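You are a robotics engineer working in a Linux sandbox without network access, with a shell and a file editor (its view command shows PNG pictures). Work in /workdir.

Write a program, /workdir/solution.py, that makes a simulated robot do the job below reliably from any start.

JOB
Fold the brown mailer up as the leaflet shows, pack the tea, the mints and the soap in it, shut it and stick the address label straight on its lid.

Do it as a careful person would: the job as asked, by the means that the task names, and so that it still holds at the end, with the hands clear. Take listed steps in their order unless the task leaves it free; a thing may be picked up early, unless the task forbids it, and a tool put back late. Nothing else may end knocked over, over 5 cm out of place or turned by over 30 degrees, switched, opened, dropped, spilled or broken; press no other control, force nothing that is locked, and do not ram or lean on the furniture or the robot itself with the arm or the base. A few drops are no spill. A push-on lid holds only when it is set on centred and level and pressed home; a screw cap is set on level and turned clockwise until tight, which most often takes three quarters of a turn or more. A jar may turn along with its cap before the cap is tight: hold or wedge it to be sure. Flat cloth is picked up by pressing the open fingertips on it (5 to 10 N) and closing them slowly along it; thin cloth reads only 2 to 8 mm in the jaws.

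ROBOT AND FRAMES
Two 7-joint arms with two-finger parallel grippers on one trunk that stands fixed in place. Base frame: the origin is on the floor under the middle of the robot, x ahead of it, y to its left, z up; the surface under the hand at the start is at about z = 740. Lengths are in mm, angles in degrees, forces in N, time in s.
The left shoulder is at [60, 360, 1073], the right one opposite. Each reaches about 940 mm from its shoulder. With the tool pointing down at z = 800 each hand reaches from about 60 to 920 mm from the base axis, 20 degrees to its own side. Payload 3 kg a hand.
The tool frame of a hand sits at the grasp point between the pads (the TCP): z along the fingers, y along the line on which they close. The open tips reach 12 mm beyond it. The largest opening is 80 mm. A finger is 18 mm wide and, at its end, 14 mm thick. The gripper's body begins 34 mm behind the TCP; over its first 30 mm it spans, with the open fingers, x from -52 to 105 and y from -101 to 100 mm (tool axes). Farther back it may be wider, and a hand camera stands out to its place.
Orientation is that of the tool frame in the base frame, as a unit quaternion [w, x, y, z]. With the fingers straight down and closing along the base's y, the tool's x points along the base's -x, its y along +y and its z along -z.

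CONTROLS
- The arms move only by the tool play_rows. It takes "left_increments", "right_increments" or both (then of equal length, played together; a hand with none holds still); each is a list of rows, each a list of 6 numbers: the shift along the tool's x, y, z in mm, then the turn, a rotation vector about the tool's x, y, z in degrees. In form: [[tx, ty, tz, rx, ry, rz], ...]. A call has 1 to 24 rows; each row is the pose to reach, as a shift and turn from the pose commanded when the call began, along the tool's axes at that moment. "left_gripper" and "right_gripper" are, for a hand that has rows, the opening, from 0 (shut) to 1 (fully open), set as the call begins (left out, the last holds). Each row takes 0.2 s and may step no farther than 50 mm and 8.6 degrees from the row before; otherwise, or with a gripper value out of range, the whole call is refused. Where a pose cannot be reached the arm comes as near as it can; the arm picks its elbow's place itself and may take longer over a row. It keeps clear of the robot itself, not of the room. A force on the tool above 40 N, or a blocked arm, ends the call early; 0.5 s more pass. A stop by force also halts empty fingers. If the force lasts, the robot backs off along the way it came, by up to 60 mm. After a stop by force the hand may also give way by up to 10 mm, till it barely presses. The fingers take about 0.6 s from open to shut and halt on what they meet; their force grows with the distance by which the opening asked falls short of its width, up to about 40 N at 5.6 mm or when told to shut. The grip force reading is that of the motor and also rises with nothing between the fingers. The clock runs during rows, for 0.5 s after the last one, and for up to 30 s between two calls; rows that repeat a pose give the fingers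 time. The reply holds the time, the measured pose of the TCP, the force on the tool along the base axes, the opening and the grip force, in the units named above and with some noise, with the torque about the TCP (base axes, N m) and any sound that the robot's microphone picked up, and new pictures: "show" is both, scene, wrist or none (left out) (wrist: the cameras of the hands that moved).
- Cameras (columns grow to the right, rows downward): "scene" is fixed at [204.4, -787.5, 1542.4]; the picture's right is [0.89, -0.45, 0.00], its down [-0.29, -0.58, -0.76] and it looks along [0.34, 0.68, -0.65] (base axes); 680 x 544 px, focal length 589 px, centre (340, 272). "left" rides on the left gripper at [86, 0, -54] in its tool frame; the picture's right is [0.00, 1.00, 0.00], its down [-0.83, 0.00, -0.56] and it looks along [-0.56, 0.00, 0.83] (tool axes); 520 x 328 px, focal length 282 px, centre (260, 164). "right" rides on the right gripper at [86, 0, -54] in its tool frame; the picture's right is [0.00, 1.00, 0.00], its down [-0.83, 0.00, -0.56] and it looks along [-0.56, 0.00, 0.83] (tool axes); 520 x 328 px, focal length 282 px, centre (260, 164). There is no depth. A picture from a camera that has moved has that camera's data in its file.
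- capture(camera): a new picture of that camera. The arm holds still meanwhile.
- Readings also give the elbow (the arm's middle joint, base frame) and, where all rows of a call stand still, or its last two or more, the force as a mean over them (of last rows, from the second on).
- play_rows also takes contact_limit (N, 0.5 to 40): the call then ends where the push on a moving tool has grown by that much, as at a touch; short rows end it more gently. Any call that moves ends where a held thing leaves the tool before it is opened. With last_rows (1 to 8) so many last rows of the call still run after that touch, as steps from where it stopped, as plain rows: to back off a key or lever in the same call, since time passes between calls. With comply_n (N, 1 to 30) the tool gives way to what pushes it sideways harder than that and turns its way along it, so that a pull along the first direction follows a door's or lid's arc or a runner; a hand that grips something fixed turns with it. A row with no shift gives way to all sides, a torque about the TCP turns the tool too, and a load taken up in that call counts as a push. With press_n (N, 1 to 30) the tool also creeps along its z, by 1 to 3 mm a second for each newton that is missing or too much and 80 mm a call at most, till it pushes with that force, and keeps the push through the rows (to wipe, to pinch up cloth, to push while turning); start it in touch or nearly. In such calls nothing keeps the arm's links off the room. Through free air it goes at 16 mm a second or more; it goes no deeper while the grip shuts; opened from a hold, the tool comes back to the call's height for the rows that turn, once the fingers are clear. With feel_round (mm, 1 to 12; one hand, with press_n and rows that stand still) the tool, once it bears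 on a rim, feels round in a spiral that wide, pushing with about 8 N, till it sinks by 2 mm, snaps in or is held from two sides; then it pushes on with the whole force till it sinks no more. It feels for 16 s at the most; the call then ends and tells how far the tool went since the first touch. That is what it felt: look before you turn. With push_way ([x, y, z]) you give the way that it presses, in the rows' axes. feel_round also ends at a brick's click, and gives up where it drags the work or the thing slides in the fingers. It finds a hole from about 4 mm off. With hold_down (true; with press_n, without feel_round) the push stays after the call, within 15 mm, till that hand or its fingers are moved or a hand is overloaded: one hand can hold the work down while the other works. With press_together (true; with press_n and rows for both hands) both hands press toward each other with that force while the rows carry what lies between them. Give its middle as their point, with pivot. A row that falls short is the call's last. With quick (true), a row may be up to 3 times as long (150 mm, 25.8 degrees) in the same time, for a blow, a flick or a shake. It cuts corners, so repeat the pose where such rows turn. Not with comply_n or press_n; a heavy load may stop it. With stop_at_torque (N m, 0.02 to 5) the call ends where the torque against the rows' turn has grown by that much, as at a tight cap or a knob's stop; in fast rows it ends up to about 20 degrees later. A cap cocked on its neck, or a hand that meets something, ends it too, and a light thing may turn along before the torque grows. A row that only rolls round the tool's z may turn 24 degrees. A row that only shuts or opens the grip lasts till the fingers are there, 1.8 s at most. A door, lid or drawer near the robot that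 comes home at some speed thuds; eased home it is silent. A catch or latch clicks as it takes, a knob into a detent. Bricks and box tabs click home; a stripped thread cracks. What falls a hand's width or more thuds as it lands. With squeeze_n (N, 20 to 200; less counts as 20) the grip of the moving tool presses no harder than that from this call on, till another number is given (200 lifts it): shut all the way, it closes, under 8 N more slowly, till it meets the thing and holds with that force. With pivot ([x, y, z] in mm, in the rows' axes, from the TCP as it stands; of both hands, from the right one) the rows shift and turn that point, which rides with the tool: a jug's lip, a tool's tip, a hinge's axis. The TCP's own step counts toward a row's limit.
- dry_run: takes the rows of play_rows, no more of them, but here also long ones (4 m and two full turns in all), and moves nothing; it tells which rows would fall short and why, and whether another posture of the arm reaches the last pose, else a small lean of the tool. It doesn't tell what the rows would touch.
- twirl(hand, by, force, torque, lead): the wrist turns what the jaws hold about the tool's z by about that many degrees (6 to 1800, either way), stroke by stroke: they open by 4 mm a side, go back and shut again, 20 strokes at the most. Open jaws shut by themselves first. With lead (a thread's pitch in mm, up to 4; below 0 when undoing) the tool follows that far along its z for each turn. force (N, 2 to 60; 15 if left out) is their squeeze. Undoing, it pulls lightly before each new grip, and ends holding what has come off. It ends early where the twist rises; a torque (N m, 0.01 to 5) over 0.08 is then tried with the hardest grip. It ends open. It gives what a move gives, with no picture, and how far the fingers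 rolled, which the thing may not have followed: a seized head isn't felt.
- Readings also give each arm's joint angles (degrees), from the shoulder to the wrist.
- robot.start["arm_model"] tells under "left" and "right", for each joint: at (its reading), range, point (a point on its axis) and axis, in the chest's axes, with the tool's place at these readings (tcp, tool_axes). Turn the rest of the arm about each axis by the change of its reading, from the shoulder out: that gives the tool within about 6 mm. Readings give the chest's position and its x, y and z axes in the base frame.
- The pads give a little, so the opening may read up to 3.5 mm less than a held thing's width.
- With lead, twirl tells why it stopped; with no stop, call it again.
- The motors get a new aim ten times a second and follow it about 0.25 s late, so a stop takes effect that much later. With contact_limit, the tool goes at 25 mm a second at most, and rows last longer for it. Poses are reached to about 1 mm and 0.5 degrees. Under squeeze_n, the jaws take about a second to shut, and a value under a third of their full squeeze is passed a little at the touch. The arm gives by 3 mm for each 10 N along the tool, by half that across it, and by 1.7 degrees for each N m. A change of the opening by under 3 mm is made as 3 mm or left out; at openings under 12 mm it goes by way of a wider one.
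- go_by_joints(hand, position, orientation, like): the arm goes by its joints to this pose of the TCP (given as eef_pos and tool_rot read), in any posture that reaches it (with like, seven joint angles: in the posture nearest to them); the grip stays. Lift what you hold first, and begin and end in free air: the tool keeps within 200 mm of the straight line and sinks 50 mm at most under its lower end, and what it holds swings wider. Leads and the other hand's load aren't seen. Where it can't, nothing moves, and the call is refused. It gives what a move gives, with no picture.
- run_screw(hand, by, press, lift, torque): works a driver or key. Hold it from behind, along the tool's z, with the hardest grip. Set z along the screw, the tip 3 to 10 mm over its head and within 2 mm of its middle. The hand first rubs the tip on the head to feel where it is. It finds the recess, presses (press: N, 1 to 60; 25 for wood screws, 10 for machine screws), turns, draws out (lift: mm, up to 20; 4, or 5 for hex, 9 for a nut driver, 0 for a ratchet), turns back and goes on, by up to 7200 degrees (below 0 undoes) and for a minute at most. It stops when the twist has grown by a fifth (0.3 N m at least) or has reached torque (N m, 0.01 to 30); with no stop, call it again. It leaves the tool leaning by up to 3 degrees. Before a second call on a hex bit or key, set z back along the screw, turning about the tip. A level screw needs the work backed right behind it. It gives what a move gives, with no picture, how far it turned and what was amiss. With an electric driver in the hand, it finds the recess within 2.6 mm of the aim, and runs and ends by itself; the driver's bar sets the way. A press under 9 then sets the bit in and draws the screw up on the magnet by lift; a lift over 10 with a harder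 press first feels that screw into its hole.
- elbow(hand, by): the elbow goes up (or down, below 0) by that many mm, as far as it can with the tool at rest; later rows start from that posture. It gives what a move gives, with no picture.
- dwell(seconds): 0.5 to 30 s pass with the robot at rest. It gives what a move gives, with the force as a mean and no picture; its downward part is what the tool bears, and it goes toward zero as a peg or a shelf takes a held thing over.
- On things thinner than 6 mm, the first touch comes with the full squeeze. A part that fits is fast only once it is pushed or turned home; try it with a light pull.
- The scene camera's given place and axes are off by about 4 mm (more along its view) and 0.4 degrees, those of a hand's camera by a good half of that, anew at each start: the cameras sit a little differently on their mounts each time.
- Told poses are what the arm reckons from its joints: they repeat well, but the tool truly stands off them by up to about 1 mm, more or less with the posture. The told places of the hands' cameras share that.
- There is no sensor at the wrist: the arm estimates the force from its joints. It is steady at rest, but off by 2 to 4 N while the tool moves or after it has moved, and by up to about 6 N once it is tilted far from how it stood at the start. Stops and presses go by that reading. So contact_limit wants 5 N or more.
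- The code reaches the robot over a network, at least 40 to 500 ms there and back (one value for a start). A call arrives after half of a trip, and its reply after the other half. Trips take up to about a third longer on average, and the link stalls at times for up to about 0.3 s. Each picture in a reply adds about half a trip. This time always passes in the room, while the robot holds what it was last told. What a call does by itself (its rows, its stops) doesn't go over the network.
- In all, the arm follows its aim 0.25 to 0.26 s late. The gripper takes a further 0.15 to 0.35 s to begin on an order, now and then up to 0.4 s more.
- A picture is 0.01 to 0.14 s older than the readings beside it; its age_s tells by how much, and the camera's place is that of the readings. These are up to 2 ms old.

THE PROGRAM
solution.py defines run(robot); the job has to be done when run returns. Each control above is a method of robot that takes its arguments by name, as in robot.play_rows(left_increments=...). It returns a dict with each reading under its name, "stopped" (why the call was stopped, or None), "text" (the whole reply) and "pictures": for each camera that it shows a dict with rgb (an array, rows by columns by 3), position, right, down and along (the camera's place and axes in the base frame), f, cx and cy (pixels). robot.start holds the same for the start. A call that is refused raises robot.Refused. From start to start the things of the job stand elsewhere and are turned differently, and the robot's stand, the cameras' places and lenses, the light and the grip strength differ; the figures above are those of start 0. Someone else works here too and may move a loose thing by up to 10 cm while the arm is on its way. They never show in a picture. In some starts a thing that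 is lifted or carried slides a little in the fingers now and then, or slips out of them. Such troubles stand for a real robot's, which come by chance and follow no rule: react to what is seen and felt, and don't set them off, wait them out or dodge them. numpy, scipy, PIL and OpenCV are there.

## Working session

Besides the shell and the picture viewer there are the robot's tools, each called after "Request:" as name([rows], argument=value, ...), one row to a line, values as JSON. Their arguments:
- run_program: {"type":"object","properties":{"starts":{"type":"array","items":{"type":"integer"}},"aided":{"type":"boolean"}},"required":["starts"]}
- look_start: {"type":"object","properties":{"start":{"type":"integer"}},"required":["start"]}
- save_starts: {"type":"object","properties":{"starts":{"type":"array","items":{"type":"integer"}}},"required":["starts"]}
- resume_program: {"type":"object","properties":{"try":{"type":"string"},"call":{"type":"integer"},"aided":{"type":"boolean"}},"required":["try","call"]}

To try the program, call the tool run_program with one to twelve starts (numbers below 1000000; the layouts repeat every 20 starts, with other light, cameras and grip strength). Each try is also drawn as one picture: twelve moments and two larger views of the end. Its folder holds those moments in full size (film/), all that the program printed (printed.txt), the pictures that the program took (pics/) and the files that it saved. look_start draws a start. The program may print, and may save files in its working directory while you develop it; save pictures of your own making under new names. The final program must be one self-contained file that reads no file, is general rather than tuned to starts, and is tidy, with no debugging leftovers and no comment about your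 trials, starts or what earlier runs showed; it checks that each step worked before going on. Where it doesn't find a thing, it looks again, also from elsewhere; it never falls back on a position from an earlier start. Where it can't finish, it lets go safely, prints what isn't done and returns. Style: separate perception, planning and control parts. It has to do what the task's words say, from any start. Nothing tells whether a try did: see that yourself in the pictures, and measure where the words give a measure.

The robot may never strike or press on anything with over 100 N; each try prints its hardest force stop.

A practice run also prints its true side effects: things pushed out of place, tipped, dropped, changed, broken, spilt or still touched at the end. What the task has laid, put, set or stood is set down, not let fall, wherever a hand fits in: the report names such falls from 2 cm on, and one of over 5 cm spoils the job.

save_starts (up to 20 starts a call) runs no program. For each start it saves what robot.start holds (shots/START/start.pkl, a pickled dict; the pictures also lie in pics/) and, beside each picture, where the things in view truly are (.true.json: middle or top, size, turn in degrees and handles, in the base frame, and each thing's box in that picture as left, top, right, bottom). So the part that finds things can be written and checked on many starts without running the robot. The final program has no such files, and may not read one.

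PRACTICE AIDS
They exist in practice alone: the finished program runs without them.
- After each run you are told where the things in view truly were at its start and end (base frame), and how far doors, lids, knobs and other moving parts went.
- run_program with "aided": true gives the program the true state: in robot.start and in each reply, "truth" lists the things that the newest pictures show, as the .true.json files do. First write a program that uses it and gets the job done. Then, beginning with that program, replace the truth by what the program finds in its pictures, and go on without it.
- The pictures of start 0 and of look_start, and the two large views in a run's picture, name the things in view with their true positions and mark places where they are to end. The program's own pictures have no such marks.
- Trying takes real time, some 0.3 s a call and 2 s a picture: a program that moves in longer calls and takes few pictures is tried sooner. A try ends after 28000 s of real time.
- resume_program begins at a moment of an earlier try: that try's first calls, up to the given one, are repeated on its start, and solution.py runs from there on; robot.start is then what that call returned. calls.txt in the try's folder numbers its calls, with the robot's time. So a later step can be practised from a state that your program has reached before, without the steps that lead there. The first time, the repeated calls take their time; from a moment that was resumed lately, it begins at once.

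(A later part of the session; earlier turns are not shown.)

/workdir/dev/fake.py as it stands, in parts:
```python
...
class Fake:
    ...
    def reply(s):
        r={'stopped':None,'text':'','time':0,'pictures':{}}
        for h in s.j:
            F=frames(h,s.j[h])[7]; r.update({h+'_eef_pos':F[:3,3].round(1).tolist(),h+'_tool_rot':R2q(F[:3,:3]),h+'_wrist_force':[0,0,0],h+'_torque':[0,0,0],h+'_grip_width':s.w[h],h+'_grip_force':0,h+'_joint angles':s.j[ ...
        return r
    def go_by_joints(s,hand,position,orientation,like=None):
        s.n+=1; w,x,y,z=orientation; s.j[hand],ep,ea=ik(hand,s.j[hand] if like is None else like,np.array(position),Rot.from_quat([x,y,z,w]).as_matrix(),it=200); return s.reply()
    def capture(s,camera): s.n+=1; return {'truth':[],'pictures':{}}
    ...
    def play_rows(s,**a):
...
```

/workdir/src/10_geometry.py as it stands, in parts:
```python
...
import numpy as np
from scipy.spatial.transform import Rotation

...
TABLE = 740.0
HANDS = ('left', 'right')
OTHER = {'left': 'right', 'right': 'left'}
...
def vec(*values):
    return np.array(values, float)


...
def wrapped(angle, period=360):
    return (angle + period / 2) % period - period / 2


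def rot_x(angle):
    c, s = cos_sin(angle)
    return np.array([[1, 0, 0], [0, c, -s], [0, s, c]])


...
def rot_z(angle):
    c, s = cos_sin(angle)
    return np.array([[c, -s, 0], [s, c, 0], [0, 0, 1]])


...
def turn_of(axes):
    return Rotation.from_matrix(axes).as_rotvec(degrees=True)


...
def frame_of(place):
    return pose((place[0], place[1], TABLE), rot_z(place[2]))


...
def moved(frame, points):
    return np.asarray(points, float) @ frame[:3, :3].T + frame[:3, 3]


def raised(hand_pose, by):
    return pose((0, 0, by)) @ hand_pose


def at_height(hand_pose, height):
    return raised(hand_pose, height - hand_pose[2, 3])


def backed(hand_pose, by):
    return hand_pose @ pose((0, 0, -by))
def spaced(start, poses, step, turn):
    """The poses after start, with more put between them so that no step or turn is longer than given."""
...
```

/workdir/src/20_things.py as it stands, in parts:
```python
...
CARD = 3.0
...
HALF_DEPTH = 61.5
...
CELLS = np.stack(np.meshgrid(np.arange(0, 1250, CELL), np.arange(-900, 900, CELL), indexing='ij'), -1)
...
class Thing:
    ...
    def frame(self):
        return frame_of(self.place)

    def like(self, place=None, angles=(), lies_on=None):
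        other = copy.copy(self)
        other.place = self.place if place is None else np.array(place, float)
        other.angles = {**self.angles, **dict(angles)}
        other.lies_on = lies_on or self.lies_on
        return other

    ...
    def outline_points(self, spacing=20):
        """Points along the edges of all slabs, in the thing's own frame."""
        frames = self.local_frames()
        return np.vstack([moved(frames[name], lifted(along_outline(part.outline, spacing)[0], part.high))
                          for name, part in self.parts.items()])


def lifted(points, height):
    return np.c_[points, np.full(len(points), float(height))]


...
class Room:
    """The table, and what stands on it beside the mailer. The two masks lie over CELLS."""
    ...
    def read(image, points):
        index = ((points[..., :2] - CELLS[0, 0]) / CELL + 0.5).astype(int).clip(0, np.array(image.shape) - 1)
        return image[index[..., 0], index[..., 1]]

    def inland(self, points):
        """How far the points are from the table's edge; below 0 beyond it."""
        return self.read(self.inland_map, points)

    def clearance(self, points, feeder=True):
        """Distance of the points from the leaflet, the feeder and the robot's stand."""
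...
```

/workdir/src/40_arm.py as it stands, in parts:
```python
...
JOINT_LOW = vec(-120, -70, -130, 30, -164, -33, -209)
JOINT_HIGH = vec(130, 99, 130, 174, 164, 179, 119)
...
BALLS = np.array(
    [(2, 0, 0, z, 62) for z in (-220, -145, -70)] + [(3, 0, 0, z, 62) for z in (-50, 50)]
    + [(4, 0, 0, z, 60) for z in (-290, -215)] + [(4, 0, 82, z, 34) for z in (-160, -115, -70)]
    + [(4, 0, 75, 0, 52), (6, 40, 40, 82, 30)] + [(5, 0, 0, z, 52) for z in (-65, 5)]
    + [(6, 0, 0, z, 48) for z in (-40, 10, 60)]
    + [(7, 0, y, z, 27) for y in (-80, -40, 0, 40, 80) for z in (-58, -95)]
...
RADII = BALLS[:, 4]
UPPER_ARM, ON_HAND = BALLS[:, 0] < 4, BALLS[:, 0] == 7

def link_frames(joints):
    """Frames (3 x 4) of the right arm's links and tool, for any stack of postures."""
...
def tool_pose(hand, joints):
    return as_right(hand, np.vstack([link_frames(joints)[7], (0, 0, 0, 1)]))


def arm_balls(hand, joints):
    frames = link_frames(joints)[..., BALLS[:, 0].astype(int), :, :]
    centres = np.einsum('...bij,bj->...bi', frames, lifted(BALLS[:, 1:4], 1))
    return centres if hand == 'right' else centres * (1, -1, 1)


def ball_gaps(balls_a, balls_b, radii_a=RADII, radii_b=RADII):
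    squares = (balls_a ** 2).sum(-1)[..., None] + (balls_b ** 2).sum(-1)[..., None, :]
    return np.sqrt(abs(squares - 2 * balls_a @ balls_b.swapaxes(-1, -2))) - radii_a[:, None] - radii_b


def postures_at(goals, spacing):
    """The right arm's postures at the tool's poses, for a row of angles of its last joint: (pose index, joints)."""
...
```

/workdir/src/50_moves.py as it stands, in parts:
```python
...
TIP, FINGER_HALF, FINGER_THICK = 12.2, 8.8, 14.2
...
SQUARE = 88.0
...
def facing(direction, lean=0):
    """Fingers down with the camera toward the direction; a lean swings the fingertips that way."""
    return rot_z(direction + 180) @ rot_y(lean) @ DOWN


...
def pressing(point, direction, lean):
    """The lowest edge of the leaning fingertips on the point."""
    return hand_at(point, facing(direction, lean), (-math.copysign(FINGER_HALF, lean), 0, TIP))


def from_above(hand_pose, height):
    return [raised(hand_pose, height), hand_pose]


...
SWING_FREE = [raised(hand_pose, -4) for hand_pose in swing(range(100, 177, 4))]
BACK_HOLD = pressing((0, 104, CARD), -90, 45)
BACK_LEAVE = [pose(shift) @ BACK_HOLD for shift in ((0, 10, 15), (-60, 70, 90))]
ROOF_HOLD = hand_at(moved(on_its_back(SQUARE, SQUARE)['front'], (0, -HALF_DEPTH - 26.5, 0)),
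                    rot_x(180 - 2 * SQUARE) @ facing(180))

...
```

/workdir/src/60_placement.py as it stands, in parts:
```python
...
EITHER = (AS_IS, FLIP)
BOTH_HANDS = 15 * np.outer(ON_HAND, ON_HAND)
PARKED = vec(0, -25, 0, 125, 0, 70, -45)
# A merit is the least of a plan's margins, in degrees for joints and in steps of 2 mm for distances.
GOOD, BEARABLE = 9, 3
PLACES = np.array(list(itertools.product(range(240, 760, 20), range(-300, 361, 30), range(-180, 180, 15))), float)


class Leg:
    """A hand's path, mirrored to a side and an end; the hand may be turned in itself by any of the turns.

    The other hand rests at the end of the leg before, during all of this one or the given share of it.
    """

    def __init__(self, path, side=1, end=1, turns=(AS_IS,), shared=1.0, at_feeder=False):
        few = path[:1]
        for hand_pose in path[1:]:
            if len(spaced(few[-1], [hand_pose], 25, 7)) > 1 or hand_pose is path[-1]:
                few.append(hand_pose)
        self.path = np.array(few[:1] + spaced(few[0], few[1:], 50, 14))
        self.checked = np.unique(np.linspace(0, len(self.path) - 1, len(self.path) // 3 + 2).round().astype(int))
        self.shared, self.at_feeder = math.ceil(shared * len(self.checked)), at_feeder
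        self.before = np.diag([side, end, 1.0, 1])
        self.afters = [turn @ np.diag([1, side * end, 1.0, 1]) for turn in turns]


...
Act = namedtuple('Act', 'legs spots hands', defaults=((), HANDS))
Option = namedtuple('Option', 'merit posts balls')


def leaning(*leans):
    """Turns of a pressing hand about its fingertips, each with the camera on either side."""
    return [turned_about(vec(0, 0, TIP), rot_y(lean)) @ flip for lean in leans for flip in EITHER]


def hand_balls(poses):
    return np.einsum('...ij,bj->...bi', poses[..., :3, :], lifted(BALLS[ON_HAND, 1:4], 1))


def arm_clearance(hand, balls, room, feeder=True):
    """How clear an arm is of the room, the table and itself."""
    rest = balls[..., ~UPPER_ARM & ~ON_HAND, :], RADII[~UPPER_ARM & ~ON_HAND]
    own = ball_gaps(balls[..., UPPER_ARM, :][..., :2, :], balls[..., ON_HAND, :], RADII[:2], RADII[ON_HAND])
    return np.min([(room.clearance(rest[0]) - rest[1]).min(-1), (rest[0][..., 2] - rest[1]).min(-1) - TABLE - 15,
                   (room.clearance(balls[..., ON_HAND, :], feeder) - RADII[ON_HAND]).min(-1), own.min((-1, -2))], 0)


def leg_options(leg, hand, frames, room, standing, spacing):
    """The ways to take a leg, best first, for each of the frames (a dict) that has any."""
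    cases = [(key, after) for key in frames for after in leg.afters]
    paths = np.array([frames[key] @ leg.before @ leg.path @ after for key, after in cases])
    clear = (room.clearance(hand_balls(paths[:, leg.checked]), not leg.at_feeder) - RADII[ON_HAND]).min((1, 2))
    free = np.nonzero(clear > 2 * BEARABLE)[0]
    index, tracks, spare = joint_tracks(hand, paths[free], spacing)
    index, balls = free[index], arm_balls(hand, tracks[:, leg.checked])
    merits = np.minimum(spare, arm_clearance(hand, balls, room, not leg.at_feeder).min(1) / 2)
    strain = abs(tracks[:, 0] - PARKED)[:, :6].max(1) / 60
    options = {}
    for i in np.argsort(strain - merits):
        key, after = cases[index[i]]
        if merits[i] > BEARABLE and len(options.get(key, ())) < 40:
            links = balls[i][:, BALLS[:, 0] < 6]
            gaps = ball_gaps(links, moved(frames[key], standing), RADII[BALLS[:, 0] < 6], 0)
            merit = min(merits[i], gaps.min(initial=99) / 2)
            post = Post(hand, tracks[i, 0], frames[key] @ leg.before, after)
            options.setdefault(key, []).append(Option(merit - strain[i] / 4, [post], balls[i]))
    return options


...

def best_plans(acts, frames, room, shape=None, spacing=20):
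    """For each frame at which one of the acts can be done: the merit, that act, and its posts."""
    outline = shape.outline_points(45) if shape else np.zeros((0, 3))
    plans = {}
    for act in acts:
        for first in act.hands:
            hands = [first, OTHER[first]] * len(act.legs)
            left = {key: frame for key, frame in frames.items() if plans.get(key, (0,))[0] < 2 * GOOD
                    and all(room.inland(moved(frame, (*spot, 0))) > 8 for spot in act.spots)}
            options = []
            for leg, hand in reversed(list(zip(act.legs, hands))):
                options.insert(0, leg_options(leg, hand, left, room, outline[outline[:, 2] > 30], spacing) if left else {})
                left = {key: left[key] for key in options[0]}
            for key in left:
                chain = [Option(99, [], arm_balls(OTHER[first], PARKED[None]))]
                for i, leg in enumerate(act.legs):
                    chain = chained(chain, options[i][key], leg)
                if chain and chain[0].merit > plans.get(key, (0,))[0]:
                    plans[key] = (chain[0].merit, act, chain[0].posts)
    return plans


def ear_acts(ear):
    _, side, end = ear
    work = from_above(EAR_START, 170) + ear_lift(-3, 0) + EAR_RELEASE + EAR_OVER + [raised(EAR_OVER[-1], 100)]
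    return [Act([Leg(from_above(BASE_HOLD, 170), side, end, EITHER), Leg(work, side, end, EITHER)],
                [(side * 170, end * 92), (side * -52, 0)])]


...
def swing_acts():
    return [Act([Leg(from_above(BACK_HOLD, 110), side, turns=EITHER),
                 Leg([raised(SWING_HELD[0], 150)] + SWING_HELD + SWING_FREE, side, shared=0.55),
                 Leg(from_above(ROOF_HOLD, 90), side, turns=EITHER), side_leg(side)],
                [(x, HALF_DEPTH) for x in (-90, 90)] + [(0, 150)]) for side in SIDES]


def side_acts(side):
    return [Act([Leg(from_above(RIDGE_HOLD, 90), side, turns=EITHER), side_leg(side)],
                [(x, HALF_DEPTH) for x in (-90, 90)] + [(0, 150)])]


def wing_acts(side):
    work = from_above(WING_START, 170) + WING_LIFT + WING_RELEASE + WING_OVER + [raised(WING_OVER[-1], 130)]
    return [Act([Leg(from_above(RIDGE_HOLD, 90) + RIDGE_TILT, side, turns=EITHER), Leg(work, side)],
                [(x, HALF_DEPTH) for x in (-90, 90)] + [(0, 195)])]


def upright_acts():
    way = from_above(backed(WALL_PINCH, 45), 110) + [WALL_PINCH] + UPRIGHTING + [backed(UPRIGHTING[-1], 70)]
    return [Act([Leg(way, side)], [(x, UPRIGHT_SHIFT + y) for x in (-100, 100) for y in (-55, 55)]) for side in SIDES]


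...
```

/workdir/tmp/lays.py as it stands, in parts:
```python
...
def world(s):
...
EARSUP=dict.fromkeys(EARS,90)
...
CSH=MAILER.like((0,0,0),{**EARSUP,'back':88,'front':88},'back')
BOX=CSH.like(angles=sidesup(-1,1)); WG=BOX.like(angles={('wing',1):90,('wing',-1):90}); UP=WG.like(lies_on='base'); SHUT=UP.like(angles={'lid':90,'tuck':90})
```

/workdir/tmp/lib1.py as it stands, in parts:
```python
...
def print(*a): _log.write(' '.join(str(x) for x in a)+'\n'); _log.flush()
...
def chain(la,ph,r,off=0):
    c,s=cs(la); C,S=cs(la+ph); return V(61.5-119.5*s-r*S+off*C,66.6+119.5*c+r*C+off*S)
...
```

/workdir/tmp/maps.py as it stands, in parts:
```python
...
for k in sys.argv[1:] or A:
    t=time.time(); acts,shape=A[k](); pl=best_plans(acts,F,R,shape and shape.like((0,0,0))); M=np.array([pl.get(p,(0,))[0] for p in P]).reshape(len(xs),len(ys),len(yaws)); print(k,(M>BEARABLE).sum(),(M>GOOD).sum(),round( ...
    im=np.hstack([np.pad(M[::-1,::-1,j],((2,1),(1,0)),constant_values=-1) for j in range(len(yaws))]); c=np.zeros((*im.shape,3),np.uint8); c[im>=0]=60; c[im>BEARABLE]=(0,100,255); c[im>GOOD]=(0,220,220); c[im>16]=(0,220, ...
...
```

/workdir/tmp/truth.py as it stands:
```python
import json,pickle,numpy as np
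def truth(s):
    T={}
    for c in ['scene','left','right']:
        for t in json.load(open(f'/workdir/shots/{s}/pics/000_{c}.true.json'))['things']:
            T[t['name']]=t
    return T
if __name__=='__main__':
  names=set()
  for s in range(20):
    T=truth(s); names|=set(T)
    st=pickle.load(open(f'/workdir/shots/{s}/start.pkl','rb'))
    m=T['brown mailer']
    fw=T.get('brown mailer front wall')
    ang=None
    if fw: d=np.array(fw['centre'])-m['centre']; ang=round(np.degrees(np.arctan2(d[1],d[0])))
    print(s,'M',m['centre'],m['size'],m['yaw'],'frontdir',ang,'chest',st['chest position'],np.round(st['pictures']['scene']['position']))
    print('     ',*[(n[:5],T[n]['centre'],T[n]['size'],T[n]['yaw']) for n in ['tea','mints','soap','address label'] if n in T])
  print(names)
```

View /workdir/tmp/a.png

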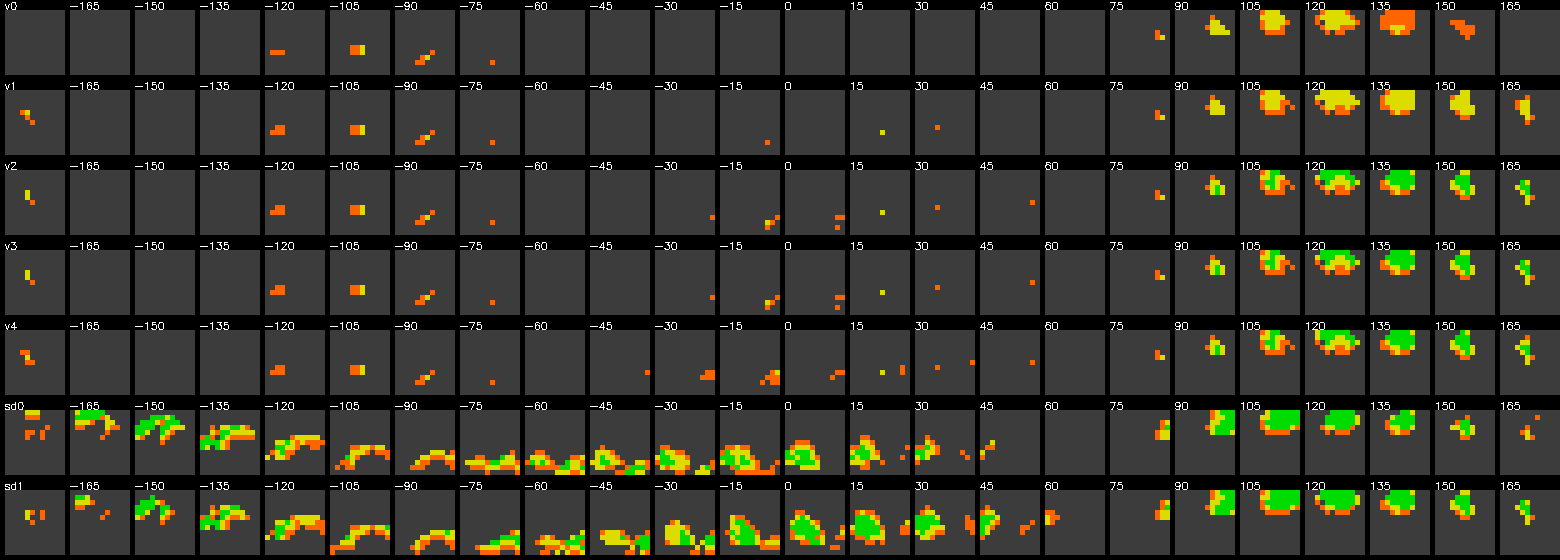

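```bash
cd /workdir && python - <<'E'
p='src/10_geometry.py'; s=open(p).read()
s=s.replace("from scipy.spatial.transform import Rotation","from scipy import sparse\nfrom scipy.spatial.transform import Rotation")
open(p,'w').write(s)
p='src/60_placement.py'; s=open(p).read()
s=s.replace("PLACES = np.array(list(itertools.product(range(240, 760, 20), range(-300, 361, 30), range(-180, 180, 15))), float)\n","")
s=s.replace("PARKED = vec(0, -25, 0, 125, 0, 70, -45)","PARKED = vec(-3, -23, 0, 134, 0, 69, -93)")
a=s.index("def ear_acts"); acts=s[a:]; s=s[:a]
s+='''class Floor:
    """The places to which the mailer, shaped as it is, can be slid, and the routes there."""

    AXES = np.arange(220, 781, 20.0), np.arange(-320, 401, 20.0), np.arange(-180, 180, 5.0)

    def __init__(self, mailer, room):
        self.start = mailer.place
        self.places = np.stack(np.meshgrid(*self.AXES, indexing='ij'), -1).reshape(-1, 3)
        outline = mailer.outline_points(40)
        free = room.clearance(lifted(CELLS.reshape(-1, 2), TABLE + CARD)).reshape(CELLS.shape[:2])
        shifts = lifted(self.places[::len(self.AXES[2]), :2], 0)[:, None]
        self.margins = np.stack([np.minimum(room.read(free, points).min(1), room.inland(points.mean(1)) / 2 - 20)
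                                 for yaw in self.AXES[2] for points in [shifts + outline @ rot_z(yaw).T]], 1).ravel()
        toll = 1 + (np.maximum(25 - self.margins, 0) / 6) ** 2 + 200 * (self.margins < 0)
        nodes = np.arange(len(self.places)).reshape([len(axis) for axis in self.AXES])
        padded = np.pad(np.pad(nodes, ((1, 1), (1, 1), (0, 0)), 'edge'), ((0, 0), (0, 0), (1, 1)), 'wrap')
        steps = np.array(list(itertools.product((-1, 0, 1), repeat=3)))
        neighbours = np.lib.stride_tricks.sliding_window_view(padded, (3, 3, 3)).reshape(-1, len(steps))
        weights = toll[neighbours] * np.linalg.norm(steps * (20, 20, 14), axis=1)
        graph = sparse.csr_matrix((weights.ravel(), neighbours.ravel(), np.arange(0, weights.size + 1, len(steps))))
        self.costs, self.came_from = sparse.csgraph.dijkstra(graph, indices=self.nearest(self.start), return_predecessors=True)

    def nearest(self, place):
        return int(np.linalg.norm(np.c_[self.places[:, :2] - place[:2], wrapped(self.places[:, 2] - place[2])], axis=1).argmin())

    def route(self, goal):
        nodes = [self.nearest(goal)]
        while self.came_from[nodes[-1]] >= 0:
            nodes.append(self.came_from[nodes[-1]])
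        places = np.vstack([self.start, self.places[nodes[-2:0:-1]], goal])
        places[:, 2] = np.unwrap(places[:, 2], period=360)
        places[1:-1] = (places[:-2] + places[1:-1] + places[2:]) / 3
        return list(places)

    def best_for(self, stages, room):
        """The place that suits the first of the stages (acts, shape), and as many of the later ones as it can."""
        usable = (self.margins > 12) & (self.costs < 4000) & (self.places[:, 2] % 10 == 0)
        usable &= (self.places[:, 0] + self.places[:, 1]) % 40 == 0
        nodes = sorted(np.nonzero(usable)[0], key=lambda node: self.costs[node])
        scores = {}
        for batch in np.split(nodes, [500, 1500, 3500]):
            frames = {node: frame_of(self.places[node]) for node in batch}
            merits = {node: plan.merit for node, plan in best_plans(*stages[0], frames, room).items()}
            scores.update({node: self.costs[node] + 150 * max(14 - merit, 0) for node, merit in merits.items()})
            if sum(merit > GOOD for merit in merits.values()) > 20:
                break
        if not scores:
            return None
        frames = {node: frame_of(self.places[node]) for node in sorted(scores, key=scores.get)[:300]}
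        for acts, shape in stages[1:]:
            plans = best_plans(acts, shape, frames, room)
            for node in frames:
                scores[node] += 50 * max(12 - plans[node].merit, 0) if node in plans else 600
        return self.places[min(frames, key=scores.get)]
'''
s=s.replace("Option = namedtuple('Option', 'merit posts balls')","Option = namedtuple('Option', 'merit posts balls')\nPlan = namedtuple('Plan', 'merit act posts')")
s=s.replace("def best_plans(acts, frames, room, shape=None, spacing=20):","def best_plans(acts, shape, frames, room, spacing=20):").replace("plans[key] = (chain[0].merit, act, chain[0].posts)","plans[key] = Plan(chain[0].merit, act, chain[0].posts)")
s=s.replace('''"""For each frame at which one of the acts can be done: the merit, that act, and its posts."""''','''"""The best plan for each of the frames at which one of the acts can be done on a mailer of that shape."""''')
open(p,'w').write(s)
acts=acts.replace("Leg(from_above(BACK_HOLD, 110), side, turns=EITHER)","Leg(from_above(BACK_HOLD, 110), side, turns=leaning(0, -22))")
open('src/65_acts.py','w').write(acts)
p='src/50_moves.py'; s=open(p).read()
s=s.replace("BACK_HOLD = pressing((0, 104, CARD), -90, 45)","BACK_HOLD = pressing((-35, 104, CARD), -90, 45)")
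s=s.replace("""(0, -HALF_DEPTH - 26.5, 0)),
                    rot_x(180 - 2 * SQUARE) @ facing(180))""","""(-25, -HALF_DEPTH - 26.5, 0)),
                    rot_x(180 - 2 * SQUARE) @ facing(180, -20), (FINGER_HALF, 0, TIP))""")
open(p,'w').write(s)
E
./build; cd tmp; sed -i 's/best_plans(acts,F,R,shape and shape.like((0,0,0)))/best_plans(acts,shape,F,R)/' maps.py; cat > t3.py <<'E'
from lays import *
print(tool_pose('right',PARKED).round(2))
for s in map(int,sys.argv[1:]):
    R,m=world(s); t=time.time(); m=m.like(angles=EARSUP); F=Floor(m,R); t1=time.time()
    st=[(swing_acts(),CSH)]; p=F.best_for(st,R)
    if p is None: print(s,'NONE',flush=True); continue
    pl=best_plans(*st[0],{0:frame_of(p)},R)[0]
    o=[round(x[0].merit) if x else 0 for a in [(side_acts(-1),CSH),(side_acts(1),CSH),(wing_acts(-1),BOX),(wing_acts(1),BOX),(upright_acts(),None)] for x in [best_plans(*a,{0:frame_of(p)},R)]]
    print(s,m.place,'->',p,'cost',round(F.costs[F.nearest(p)]),'merit',round(pl.merit,1),pl.posts[1].hand,pl.act.legs[1].before[0,0],o,'t',round(t1-t),round(time.time()-t1),flush=True)
E
export OMP_NUM_THREADS=1 OPENBLAS_NUM_THREADS=1; python t3.py 0 1 2 3 4 5 6 7 8 9 > o1 & python t3.py 10 11 12 13 14 15 16 17 18 19 > o2; wait; cat o1; tail -10 o2
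```

```text
[[ 0.00000e+00 -1.00000e+00 -0.00000e+00  4.87940e+02]
 [-1.00000e+00 -0.00000e+00  0.00000e+00 -3.82430e+02]
 [-0.00000e+00  0.00000e+00 -1.00000e+00  1.12852e+03]
 [ 0.00000e+00  0.00000e+00  0.00000e+00  1.00000e+00]]
0 [ 570. -114.   62.] -> [600. -80.  50.] cost 63 merit 14.6 right -1.0 [15, 0, 25, 25, 25] t 1 4
1 [504.  -2. -73.] -> [420. -20. -80.] cost 92 merit 13.9 left -1.0 [14, 0, 22, 0, 17] t 1 12
2 [358. -54. -98.] -> [480. 200.  40.] cost 604 merit 10.2 left 1.0 [0, 7, 0, 10, 10] t 1 4
3 [328.  75. -96.] -> [ 380.  100. -110.] cost 80 merit 8.8 right 1.0 [0, 11, 3, 17, 0] t 1 3
4 [ 549.  -10. -137.] -> [580. 100. 170.] cost 241 merit 13.8 left 1.0 [0, 6, 20, 0, 19] t 1 2
5 [470. -62.  27.] -> [520. 160. 100.] cost 346 merit 12.7 right -1.0 [13, 0, 21, 19, 5] t 1 8
6 [ 440.  175. -117.] -> [540. 220. 100.] cost 493 merit 14.2 right -1.0 [14, 0, 25, 0, 11] t 1 7
7 [ 577. -140.   -2.] -> [ 600. -120.   10.] cost 46 merit 17.7 right -1.0 [0, 0, 5, 16, 20] t 1 2
8 [ 438.  134. -173.] -> [580.  20. 110.] cost 391 merit 17.8 left 1.0 [0, 18, 0, 25, 14] t 1 6
9 [ 424.  -83. -100.] -> [400. -80. -80.] cost 66 merit 12.5 left -1.0 [12, 0, 18, 4, 10] t 1 2
10 [345.  65. -68.] -> [480. 200.  40.] cost 440 merit 10.2 left 1.0 [0, 7, 0, 10, 10] t 1 2
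11 [407.  16. -90.] -> [ 400.   80. -100.] cost 69 merit 12.5 right 1.0 [0, 12, 4, 13, 10] t 1 12
12 [325. -59. -81.] -> [480. -40.  10.] cost 342 merit 13.5 right -1.0 [0, 0, 4, 10, 23] t 1 6
13 [ 463. -119.  -90.] -> [500.  60. 170.] cost 426 merit 14.1 left 1.0 [0, 0, 20, 8, 24] t 1 13
14 [410. -25. -49.] -> [480. -40.  10.] cost 217 merit 13.5 right -1.0 [0, 0, 4, 25, 23] t 1 11
15 [ 521.  103. -137.] -> [560.  80. 170.] cost 182 merit 15.0 left 1.0 [0, 7, 21, 7, 22] t 1 7
16 [ 500. -135.  -76.] -> [420. -20. -80.] cost 156 merit 13.9 left -1.0 [14, 0, 22, 6, 17] t 1 4
17 [ 558.   52. -154.] -> [540.  60. 170.] cost 108 merit 14.4 left 1.0 [0, 9, 23, 10, 25] t 1 2
18 [ 569.  179. -163.] -> [560.  80. 170.] cost 133 merit 15.0 left 1.0 [0, 7, 0, 7, 22] t 1 2
19 [ 535.  -46. -116.] -> [ 420.   20. -100.] cost 155 merit 13.9 right 1.0 [0, 14, 6, 22, 17] t 1 2
```

```bash
cd /workdir && cat runs/*/log.txt | grep TXT | sed -E 's/[0-9]+(\.[0-9]+)?/N/g' | sort | uniq -c | sort -rn | cut -c1-420 | head -24; cat runs/050*/log.txt | cut -c1-170 | sed -n 1,22p; head -c 600 runs/062*/calls.txt
```

```text
     12    TXT ['stopped in row N (right hand): the force on the tool passed its limit at N N (the readings are from after the stop); the commanded pose is now the measured one']
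      4    TXT ['stopped in row N (left hand): the force on the tool passed its limit at N N (the readings are from after the stop); the commanded pose is now the measured one']
      3    TXT ['heard: click, click']
      1    TXT ['stopped in row N (left hand): the held thing left the tool; the commanded pose is now the measured one']
      1    TXT ['left hand out of reach, approached as far as the arm can: row N (row N: the arm is stretched; short by N mm and N degrees)']
   merit 6.8 {'left': [-18.0, 36.0, 61.0, 111.0, -17.0, 71.0, -134.0], 'right': [57.0, -23.0, -26.0, 162.0, -13.0, 38.0, 48.0]}
right front ear table -0.0 err [-0.5, -0.9, 2.3] F [-2.2, -0.4, 10.7]
   err [3.3, -1.4, 0.3] F [7.3, -1.7, 7.1]
  r 55.4 err [3.5, -1.4, 0.3] F [7.3, -1.9, 7.4]
   72 => 6.6 err [-0.1, -0.8, -0.4] F [0.5, -0.3, -3.3]
right front ear table -0.0 err [-0.5, -1.0, 2.3] F [-0.2, -2.4, 10.7]
   err [1.8, -1.1, 0.5] F [5.6, 1.3, 4.6]
  r 53.9 err [2.9, -0.9, 0.4] F [6.9, 2.0, 6.0]
   79 => 54.6 err [-0.1, -0.2, -0.7] F [1.4, 2.1, -1.1]
   rest 23.8
   err [0.6, -0.5, 2.9] F [1.0, -1.8, 5.3]
  LOOK 85 rest ([461.0, -40.0, 741.0], -95.0, 0) {'lbe': 90.4, 'rbe': 89.7, 'rfe': 88.9}
   merit 17.0 {'right': [-45.0, 50.0, 81.0, 123.0, -33.0, 73.0, -117.0], 'left': [58.0, -11.0, -20.0, 152.0, -3.0, 37.0, 36.0]}
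left front ear table 0.2 err [0.1, -1.1, 2.5] F [1.7, -1.7, 5.9]
   err [-2.0, -1.1, 0.4] F [-6.3, 0.7, 3.0]
  r 54.1 err [-3.4, -1.1, 0.4] F [-8.1, 0.9, 3.0]
   100 => 53.4 err [-1.7, -0.8, 1.1] F [-5.4, -1.9, 5.7]
   rest 22.9
   err [-0.1, -1.4, 2.5] F [-0.7, -2.3, 8.0]
  LOOK 106 rest ([461.0, -40.0, 741.0], -95.0, 0) {'lbe': 90.4, 'lfe': 88.8, 'rbe': 89.7, 'rfe': 88.8}
   merit 6.0 {'left': [39.0, -9.0, 5.0, 151.0, 1.0, 38.0, 37.0], 'right': [36.0, 38.0, -4.0, 94.0, 24.0, 88.0, 22.0]}
   #113 left p=[365.7  68.6 791.5] err=[-0.2 -0.1  0.4] rerr=[-0.1  0.1  0.1] F=[-0.1, -2.1, 1.0] w=2.9 g=31.0
1 0.1 s capture
2 1.0 s play_rows
3 2.5 s go_by_joints
4 5.1 s play_rows
5 7.1 s play_rows
6 11.9 s play_rows
7 13.1 s play_rows
8 14.3 s play_rows
9 16.6 s go_by_joints
10 16.7 s capture
11 19.6 s play_rows
12 21.6 s play_rows
13 24.8 s play_rows
14 25.8 s play_rows
15 27.0 s play_rows
16 29.1 s go_by_joints
17 29.3 s capture
18 32.0 s go_by_joints
19 33.7 s play_rows
20 35.1 s play_rows
21 37.3 s play_rows
22 41.0 s go_by_joints
23 42.6 s play_rows
24 43.8 s play_rows
25 45.6 s play_rows
26 46.4 s play_rows
27 48.5 s play_rows
28 48.5 s capture
29 50.6 s play_rows
30 50.7 s capture
31 55.8 s
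```

```bash
cd /workdir && python - <<'E'
p='src/60_placement.py'; s=open(p).read()
s=s.replace('''    The other hand rests at the end of the leg before, during all of this one or the given share of it.
''','''    The other hand rests at the end of the leg before, during all of this one or the given share of it.
    A grip is the pose in the mailer's frame at which the hand carries it along.
''')
s=s.replace("shared=1.0, at_feeder=False):","shared=1.0, grip=None, at_feeder=False):")
s=s.replace("self.shared, self.at_feeder = math.ceil(shared * len(self.checked)), at_feeder","self.side, self.shared, self.at_feeder = side, math.ceil(shared * len(self.checked)), at_feeder")
s=s.replace('''        self.afters = [turn''','''        self.carried = np.eye(4)[None] if grip is None else self.before @ self.path[self.checked] @ np.linalg.inv(grip)
        self.afters = [turn''')
s=s.replace('''            links = balls[i][:, BALLS[:, 0] < 6]
            gaps = ball_gaps(links, moved(frames[key], standing), RADII[BALLS[:, 0] < 6], 0)
''','''            gaps = ball_gaps(balls[i][:, ON_LINKS], moved(frames[key] @ leg.carried, standing), RADII[ON_LINKS], 0)
''')
s=s.replace('''def hand_balls(poses):
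    return np.einsum('...ij,bj->...bi', poses[..., :3, :], lifted(BALLS[ON_HAND, 1:4], 1))
''','''def hand_balls(poses):
    return moved(poses, BALLS[ON_HAND, 1:4])
''')
s=s.replace("def arm_clearance(hand, balls, room, feeder=True):","def arm_clearance(balls, room, feeder=True):").replace("arm_clearance(hand, balls, room, not","arm_clearance(balls, room, not")
s=s.replace('''class Floor:''','''def way_between(hand, start, goal, other_joints, room, mailer_points, hanging=0):
    """Postures in a row from start to goal that keep the arm and what hangs from it clear, or None."""
    other = arm_balls(OTHER[hand], other_joints)
    shares = np.linspace(0, 1, 13)[:, None]
    middle = (start + goal) / 2
    vias = np.r_[[middle, PARKED], middle + np.random.default_rng(0).normal((0, -15, 0, 0, 0, 0, 0), 22, (250, 7))]
    vias = vias.clip(JOINT_LOW + 5, JOINT_HIGH - 5)
    best = (-15, None)
    for via in sorted(vias, key=lambda via: np.linalg.norm(via - middle)):
        track = np.r_[start + shares * (via - start), via + shares[1:] * (goal - via)]
        balls = arm_balls(hand, track)
        load = link_frames(track)[:, 7, None, :, 3] * (1, 1 if hand == 'right' else -1, 1)
        balls, radii = np.concatenate([balls, load], 1), np.r_[RADII, hanging]
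        clear = np.min([arm_clearance(balls[:, :-1], room), room.clearance(load[:, 0]) - hanging,
                        ball_gaps(balls, other, radii).min((1, 2)), (balls[..., 2] - radii).min(1) - TABLE - 25,
                        ball_gaps(balls, mailer_points, radii, 0).min((1, 2), initial=99)], 0)
        rising = 4 * np.arange(len(track))
        wanted = np.minimum(np.minimum(clear[0] + rising, clear[-1] + rising[::-1]) - 4, 35)
        best = max(best, ((clear - wanted).min(), [goal] if np.allclose(via, middle) else [via, goal]), key=lambda way: way[0])
        if best[0] >= 0:
            break
    return best[1]


class Floor:''')
open(p,'w').write(s)
p='src/40_arm.py'; s=open(p).read()
s=s.replace("UPPER_ARM, ON_HAND = BALLS[:, 0] < 4, BALLS[:, 0] == 7","UPPER_ARM, ON_LINKS, ON_HAND = BALLS[:, 0] < 4, BALLS[:, 0] < 6, BALLS[:, 0] == 7")
open(p,'w').write(s)
p='src/10_geometry.py'; s=open(p).read()
s=s.replace("""    return np.asarray(points, float) @ frame[:3, :3].T + frame[:3, 3]""","""    \"\"\"The points in the parent frame; with a stack of frames, once for each.\"\"\"
    shift = frame[..., None, :3, 3] if frame.ndim > 2 else frame[:3, 3]
    return np.asarray(points, float) @ frame[..., :3, :3].swapaxes(-1, -2) + shift""")
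s=s.replace("def raised(","def mirrored(hand_pose, side, end=1):\n    return np.diag([side, end, 1.0, 1]) @ hand_pose @ np.diag([1, side * end, 1.0, 1])\n\n\ndef raised(")
s=s.replace('''def at_height(hand_pose, height):
    return raised(hand_pose, height - hand_pose[2, 3])


''','')
open(p,'w').write(s)
E
cat > src/70_control.py <<'E'
# ======================================================================================
# Control
# ======================================================================================

class Setback(Exception):
    """A step did not go as planned."""


class Arms:
    """The two arms. aims holds the poses that they were last told."""

    def __init__(self, robot):
        self.robot, self.reply = robot, robot.start
        self.aims = {hand: self.pose(hand) for hand in HANDS}
        self.clicks = 0

    def pose(self, hand):
        w, x, y, z = self.reply[hand + '_tool_rot']
        return pose(self.reply[hand + '_eef_pos'], Rotation.from_quat((x, y, z, w)).as_matrix())

    def joints(self, hand):
        return vec(*self.reply[hand + '_joint angles'])

    def opening(self, hand):
        return self.reply[hand + '_grip_width']

    def give(self, hand):
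        """How far the hand is pushed off its aim."""
        return self.pose(hand)[:3, 3] - self.aims[hand][:3, 3]

    def play(self, hand, rows, opening, options):
        """One call of rows; tells why it ended early, if it did."""
        shifts = np.linalg.inv(self.aims[hand]) @ np.array(rows)
        arguments = {hand + '_increments': [[*map(float, shift[:3, 3]), *map(float, turn_of(shift[:3, :3]))] for shift in shifts]}
        if opening is not None:
            arguments[hand + '_gripper'] = min(float(opening) / 80, 1)
        if 'press_n' in options:
            arguments['push_way'] = [float(-value) for value in self.aims[hand][2, :3]]
        self.reply = self.robot.play_rows(**arguments, **options)
        lines = self.reply['text'].splitlines()
        self.clicks += sum(line.count('click') for line in lines if line.startswith('heard'))
        trouble = self.reply['stopped'] or next((line for line in lines if 'out of reach' in line), None)
        self.aims[hand] = self.pose(hand) if trouble else rows[-1]
        if self.reply['stopped'] and OTHER[hand] in self.reply['stopped']:
            self.aims[OTHER[hand]] = self.pose(OTHER[hand])
        return trouble

    def follow(self, hand, poses, opening=None, step=45, turn=8, carrying=False, **options):
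        """Takes the hand through the poses, in rows of at most this step and turn."""
        rows = spaced(self.aims[hand], poses, step, turn)
        for _ in range(len(rows) // 24 + 4):
            batch = rows[:24]
            trouble = self.play(hand, batch, opening, options)
            if trouble and (carrying or 'held thing' not in trouble):
                raise Setback(trouble)
            if trouble:
                reached = np.argmin([np.linalg.norm((row - self.aims[hand]) * (150, 150, 150, 1)) for row in batch])
                rows = spaced(self.aims[hand], rows[reached:], step, turn)
            else:
                rows = rows[24:]
            if not rows:
                return
        raise Setback('the hand keeps stopping')

    def grip(self, hand, opening, **options):
        self.follow(hand, [self.aims[hand]] * 4, opening, **options)

    def press_on(self, hand, contact, force, opening=80, hold=True):
        """Comes down on a surface and presses on it with this force; with hold, till the hand is moved."""
        self.follow(hand, [raised(contact, 25), raised(contact, 5)], opening)
        self.follow(hand, [raised(contact, -1)], step=1.5)
        self.press_along(hand, [self.aims[hand]] * 6, force, hold_down=hold)

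    def press_along(self, hand, poses, force, step=5, turn=2, hold_down=True):
        self.follow(hand, poses, step=step, turn=turn, press_n=force, hold_down=hold_down)

    def swing_to(self, hand, goal, splits=3):
        """Goes by the joints to a posture, in strokes short enough to keep to the straight way between them."""
        start = self.joints(hand)
        strokes = math.ceil((abs(goal - start) / (70, 70, 70, 70, 110, 110, 220)).max())
        for joints in np.linspace(start, goal, strokes + 1)[1:]:
            target = tool_pose(hand, joints)
            x, y, z, w = map(float, Rotation.from_matrix(target[:3, :3]).as_quat())
            try:
                self.reply = self.robot.go_by_joints(hand=hand, position=target[:3, 3].tolist(), orientation=[w, x, y, z],
                                                     like=joints.tolist())
            except self.robot.Refused as refusal:
                if not splits:
                    raise Setback(str(refusal)) from None
                self.swing_to(hand, (self.joints(hand) + joints) / 2, splits - 1)
                self.swing_to(hand, joints, splits - 1)
            self.aims[hand] = self.pose(hand)
            if self.reply['stopped']:
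                raise Setback(self.reply['stopped'])
E
cat > dev/tail.py <<'E'
# ---- development wrapper (not part of the final program)
import pickle,base64,zlib,time,traceback
_log=open('log.txt','w')
def log(*a): _log.write(' '.join(str(x) for x in a)+'\n'); _log.flush()
np.set_printoptions(precision=1,suppress=True,linewidth=200)
class Logged:
    def __init__(s,robot,n=0):
        s.r=robot; s.start=robot.start; s.Refused=robot.Refused; s.n=n; s.T={}; s.take(s.start); s.pics=[]
    def take(s,r):
        t=r.get('truth') or []
        t=t['things'] if isinstance(t,dict) else t
        for x in t: s.T[x['name'].replace('brown mailer ','')]=x
    def __getattr__(s,name):
        def call(**kw):
            try: r=getattr(s.r,name)(**kw)
            except s.Refused as e: s.n+=1; log('   #%d REFUSED'%s.n,name,str(e)[:200]); raise
            s.n+=1; s.take(r)
            ex=[l for l in r.get('text','').split('\n') if not l.startswith(('time','left_','right_','chest','left joints','right joints','stops so far'))]
            if ex and name!='capture': log('   #%d'%s.n,name,' / '.join(ex)[:170])
            if name=='capture':
                c=kw['camera']; p=dict(r['pictures'][c]); p.pop('rgb')
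                with open('caps.pkl','ab') as o: pickle.dump((s.n,c,p,r.get('truth')),o)
            return r
        return call
E
cat > tmp/sv.py <<'E'
def run(robot):
    r=Logged(robot); A=Arms(r); R=Room(CELLS[...,0]>0,CELLS[...,0]>2000); no=np.zeros((0,3))
    def go(h,q):
        for v in way_between(h,A.joints(h),q,A.joints(OTHER[h]),R,no): A.swing_to(h,v)
        log(h,r.n,A.joints(h)-q,A.reply['time']); r.capture(camera=h)
    for h in HANDS: go(h,PARKED)
    for h in HANDS:
        for P in (pose((340,-280,1150),facing(170)),pose((640,-230,1100),facing(-10)),pose((480,-200,1030),facing(-110))):
            _,J=postures_at(P[None],10); go(h,J[abs(J-PARKED)[:,:6].max(1).argmin()])
        go(h,PARKED)
    r.capture(camera='scene')
E
./build dev/tail.py tmp/sv.py; python -c "import solution"
```

```text
(no output)
```

Request:
run_program(starts=[8,2], aided=true)

```text
start 8: the program ran to its end; ended at 41 s after 21 calls; force stops 0; side effects: none; picture: runs/063_start8/film.png
truly, at the start (base frame, mm): brown mailer middle [438.0, 134.0, 741.0], turned -173.0 degrees; tea middle [473.0, 412.0, 750.0], turned -166.0 degrees; brown mailer inside top [439.0, 130.0, 743.0], turned -173.0 degrees; mints middle [323.0, 460.0, 749.0], turned -17.0 degrees; soap middle [373.0, 314.0, 750.0], turned -35.0 degrees; leaflet middle [840.0, 119.0, 873.0], turned -90.0 degrees; brown mailer left back ear middle [576.0, 57.0, 741.0], turned to 0.0 degrees (shut 90.0, open 0.0); brown mailer left lid wing middle [577.0, -38.0, 741.0], turned to 0.0 degrees (shut 90.0, open 0.0); brown mailer left inner wall middle [644.0, 159.0, 741.0], turned to 0.0 degrees (shut 90.0, open 0.0); brown mailer left wall top middle [609.0, 155.0, 741.0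], turned to 0.0 degrees (shut 90.0, open 0.0); brown mailer left outer wall middle [573.0, 150.0, 741.0], turned to 0.0 degrees (shut 90.0, open 0.0); brown mailer front wall middle [427.0, 227.0, 741.0], turned to 0.0 degrees (shut 90.0, open 0.0); brown mailer right front ear middle [301.0, 210.0, 741.0], turned to -0.0 degrees (shut 90.0, open 0.0); brown mailer back wall middle [450.0, 40.0, 741.0], turned to -0.0 degrees (shut 90.0, open 0.0); brown mailer lid middle [461.0, -51.0, 741.0], turned to -0.0 degrees (shut 90.0, open 0.0); brown mailer left front ear middle [553.0, 241.0, 741.0], turned to -0.0 degrees (shut 90.0, open 0.0)
truly, at the end (base frame, mm): brown mailer middle [438.0, 134.0, 741.0], turned -173.0 degrees; tea middle [473.0, 412.0, 750.0], turned -166.0 degrees; brown mailer inside top [439.0, 130.0, 743.0], turned -173.0 degrees; mints middle [323.0, 460.0, 749.0], turned -17.0 degrees; soap middle [373.0, 314.0, 750.0], turned -35.0 degrees; address label middle [363.0, -315.0, 815.0], turned -54.0 degrees; label feeder middle [396.0, -291.0, 777.0], turned -54.0 degrees; brown mailer left front ear middle [553.0, 241.0, 741.0], turned to -0.0 degrees (shut 90.0, open 0.0); brown mailer front wall middle [427.0, 227.0, 741.0], turned to 0.0 degrees (shut 90.0, open 0.0)
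truly, parts that move: brown mailer left back ear turns from 90 (shut) to 0 (open) degrees: 0 at the start, 0 to 0 on the way, 0 at the end; brown mailer left lid wing turns from 90 (shut) to 0 (open) degrees: 0 at the start, 0 to 0 on the way, 0 at the end; brown mailer left inner wall turns from 90 (shut) to 0 (open) degrees: 0 at the start, 0 to 0 on the way, 0 at the end; brown mailer left wall top turns from 90 (shut) to 0 (open) degrees: 0 at the start, 0 to 0 on the way, 0 at the end; brown mailer left outer wall turns from 90 (shut) to 0 (open) degrees: 0 at the start, 0 to 0 on the way, 0 at the end; brown mailer front wall turns from 90 (shut) to 0 (open) degrees: 0 at the start, 0 to 0 on the way, 0 at the end; brown mailer right front ear turns from 90 (shut) to 0 (open) degrees: -0 at the start, -0 to -0 on the way, -0 at the end; brown mailer back wall turns from 90 (shut) to 0 (open) degrees: -0 at the start, -0 to -0 on the way, -0 at the end

start 2: the program ran to its end; ended at 35 s after 21 calls; force stops 0; side effects: none; picture: runs/063_start2/film.png
truly, at the start (base frame, mm): brown mailer middle [358.0, -54.0, 741.0], turned -98.0 degrees; tea middle [476.0, 350.0, 750.0], turned 134.0 degrees; brown mailer inside top [362.0, -54.0, 743.0], turned -98.0 degrees; mints middle [364.0, 424.0, 749.0], turned -14.0 degrees; soap middle [320.0, 245.0, 750.0], turned -113.0 degrees; address label middle [428.0, -394.0, 815.0], turned -99.0 degrees; brown mailer tuck flap middle [631.0, -91.0, 741.0], turned to -0.0 degrees (shut 90.0, open 0.0); brown mailer right lid wing middle [528.0, -194.0, 741.0], turned to 0.0 degrees (shut 90.0, open 0.0); leaflet middle [787.0, -12.0, 873.0], turned -89.0 degrees; brown mailer lid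 middle [543.0, -79.0, 741.0], turned to -0.0 degrees (shut 90.0, open 0.0); brown mailer right back ear middle [432.0, -193.0, 741.0], turned to 0.0 degrees (shut 90.0, open 0.0); brown mailer back wall middle [451.0, -67.0, 741.0], turned to -0.0 degrees (shut 90.0, open 0.0); label feeder middle [468.0, -401.0, 777.0], turned -99.0 degrees; brown mailer left lid wing middle [559.0, 36.0, 741.0], turned to 0.0 degrees (shut 90.0, open 0.0); brown mailer right outer wall middle [339.0, -188.0, 741.0], turned to 0.0 degrees (shut 90.0, open 0.0); brown mailer left back ear middle [467.0, 60.0, 741.0], turned to 0.0 degrees (shut 90.0, open 0.0)
truly, at the end (base frame, mm): brown mailer middle [358.0, -54.0, 741.0], turned -98.0 degrees; tea middle [476.0, 350.0, 750.0], turned 134.0 degrees; brown mailer inside top [362.0, -54.0, 743.0], turned -98.0 degrees; mints middle [364.0, 424.0, 749.0], turned -14.0 degrees; soap middle [320.0, 245.0, 750.0], turned -113.0 degrees; address label middle [428.0, -394.0, 815.0], turned -99.0 degrees; label feeder middle [468.0, -401.0, 777.0], turned -99.0 degrees; brown mailer right lid wing middle [528.0, -194.0, 741.0], turned to 0.0 degrees (shut 90.0, open 0.0); brown mailer right back ear middle [432.0, -193.0, 741.0], turned to 0.0 degrees (shut 90.0, open 0.0); brown mailer right inner wall middle [330.0, -259.0, 741.0], turned to 0.0 degrees (shut 90.0, open 0.0); brown mailer right wall top middle [334.0, -224.0, 741.0], turned to 0.0 degrees (shut 90.0, open 0.0)
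truly, parts that move: brown mailer tuck flap turns from 90 (shut) to 0 (open) degrees: -0 at the start, -0 to -0 on the way, -0 at the end; brown mailer right lid wing turns from 90 (shut) to 0 (open) degrees: 0 at the start, 0 to 0 on the way, 0 at the end; brown mailer lid turns from 90 (shut) to 0 (open) degrees: -0 at the start, -0 to -0 on the way, -0 at the end; brown mailer right back ear turns from 90 (shut) to 0 (open) degrees: 0 at the start, 0 to 0 on the way, 0 at the end; brown mailer back wall turns from 90 (shut) to 0 (open) degrees: -0 at the start, -0 to -0 on the way, -0 at the end; brown mailer left lid wing turns from 90 (shut) to 0 (open) degrees: 0 at the start, 0 to 0 on the way, 0 at the end; brown mailer right outer wall turns from 90 (shut) to 0 (open) degrees: 0 at the start, 0 to 0 on the way, 0 at the end; brown mailer left back ear turns from 90 (shut) to 0 (open) degrees: 0 at the start, 0 to 0 on the way, 0 at the end
```

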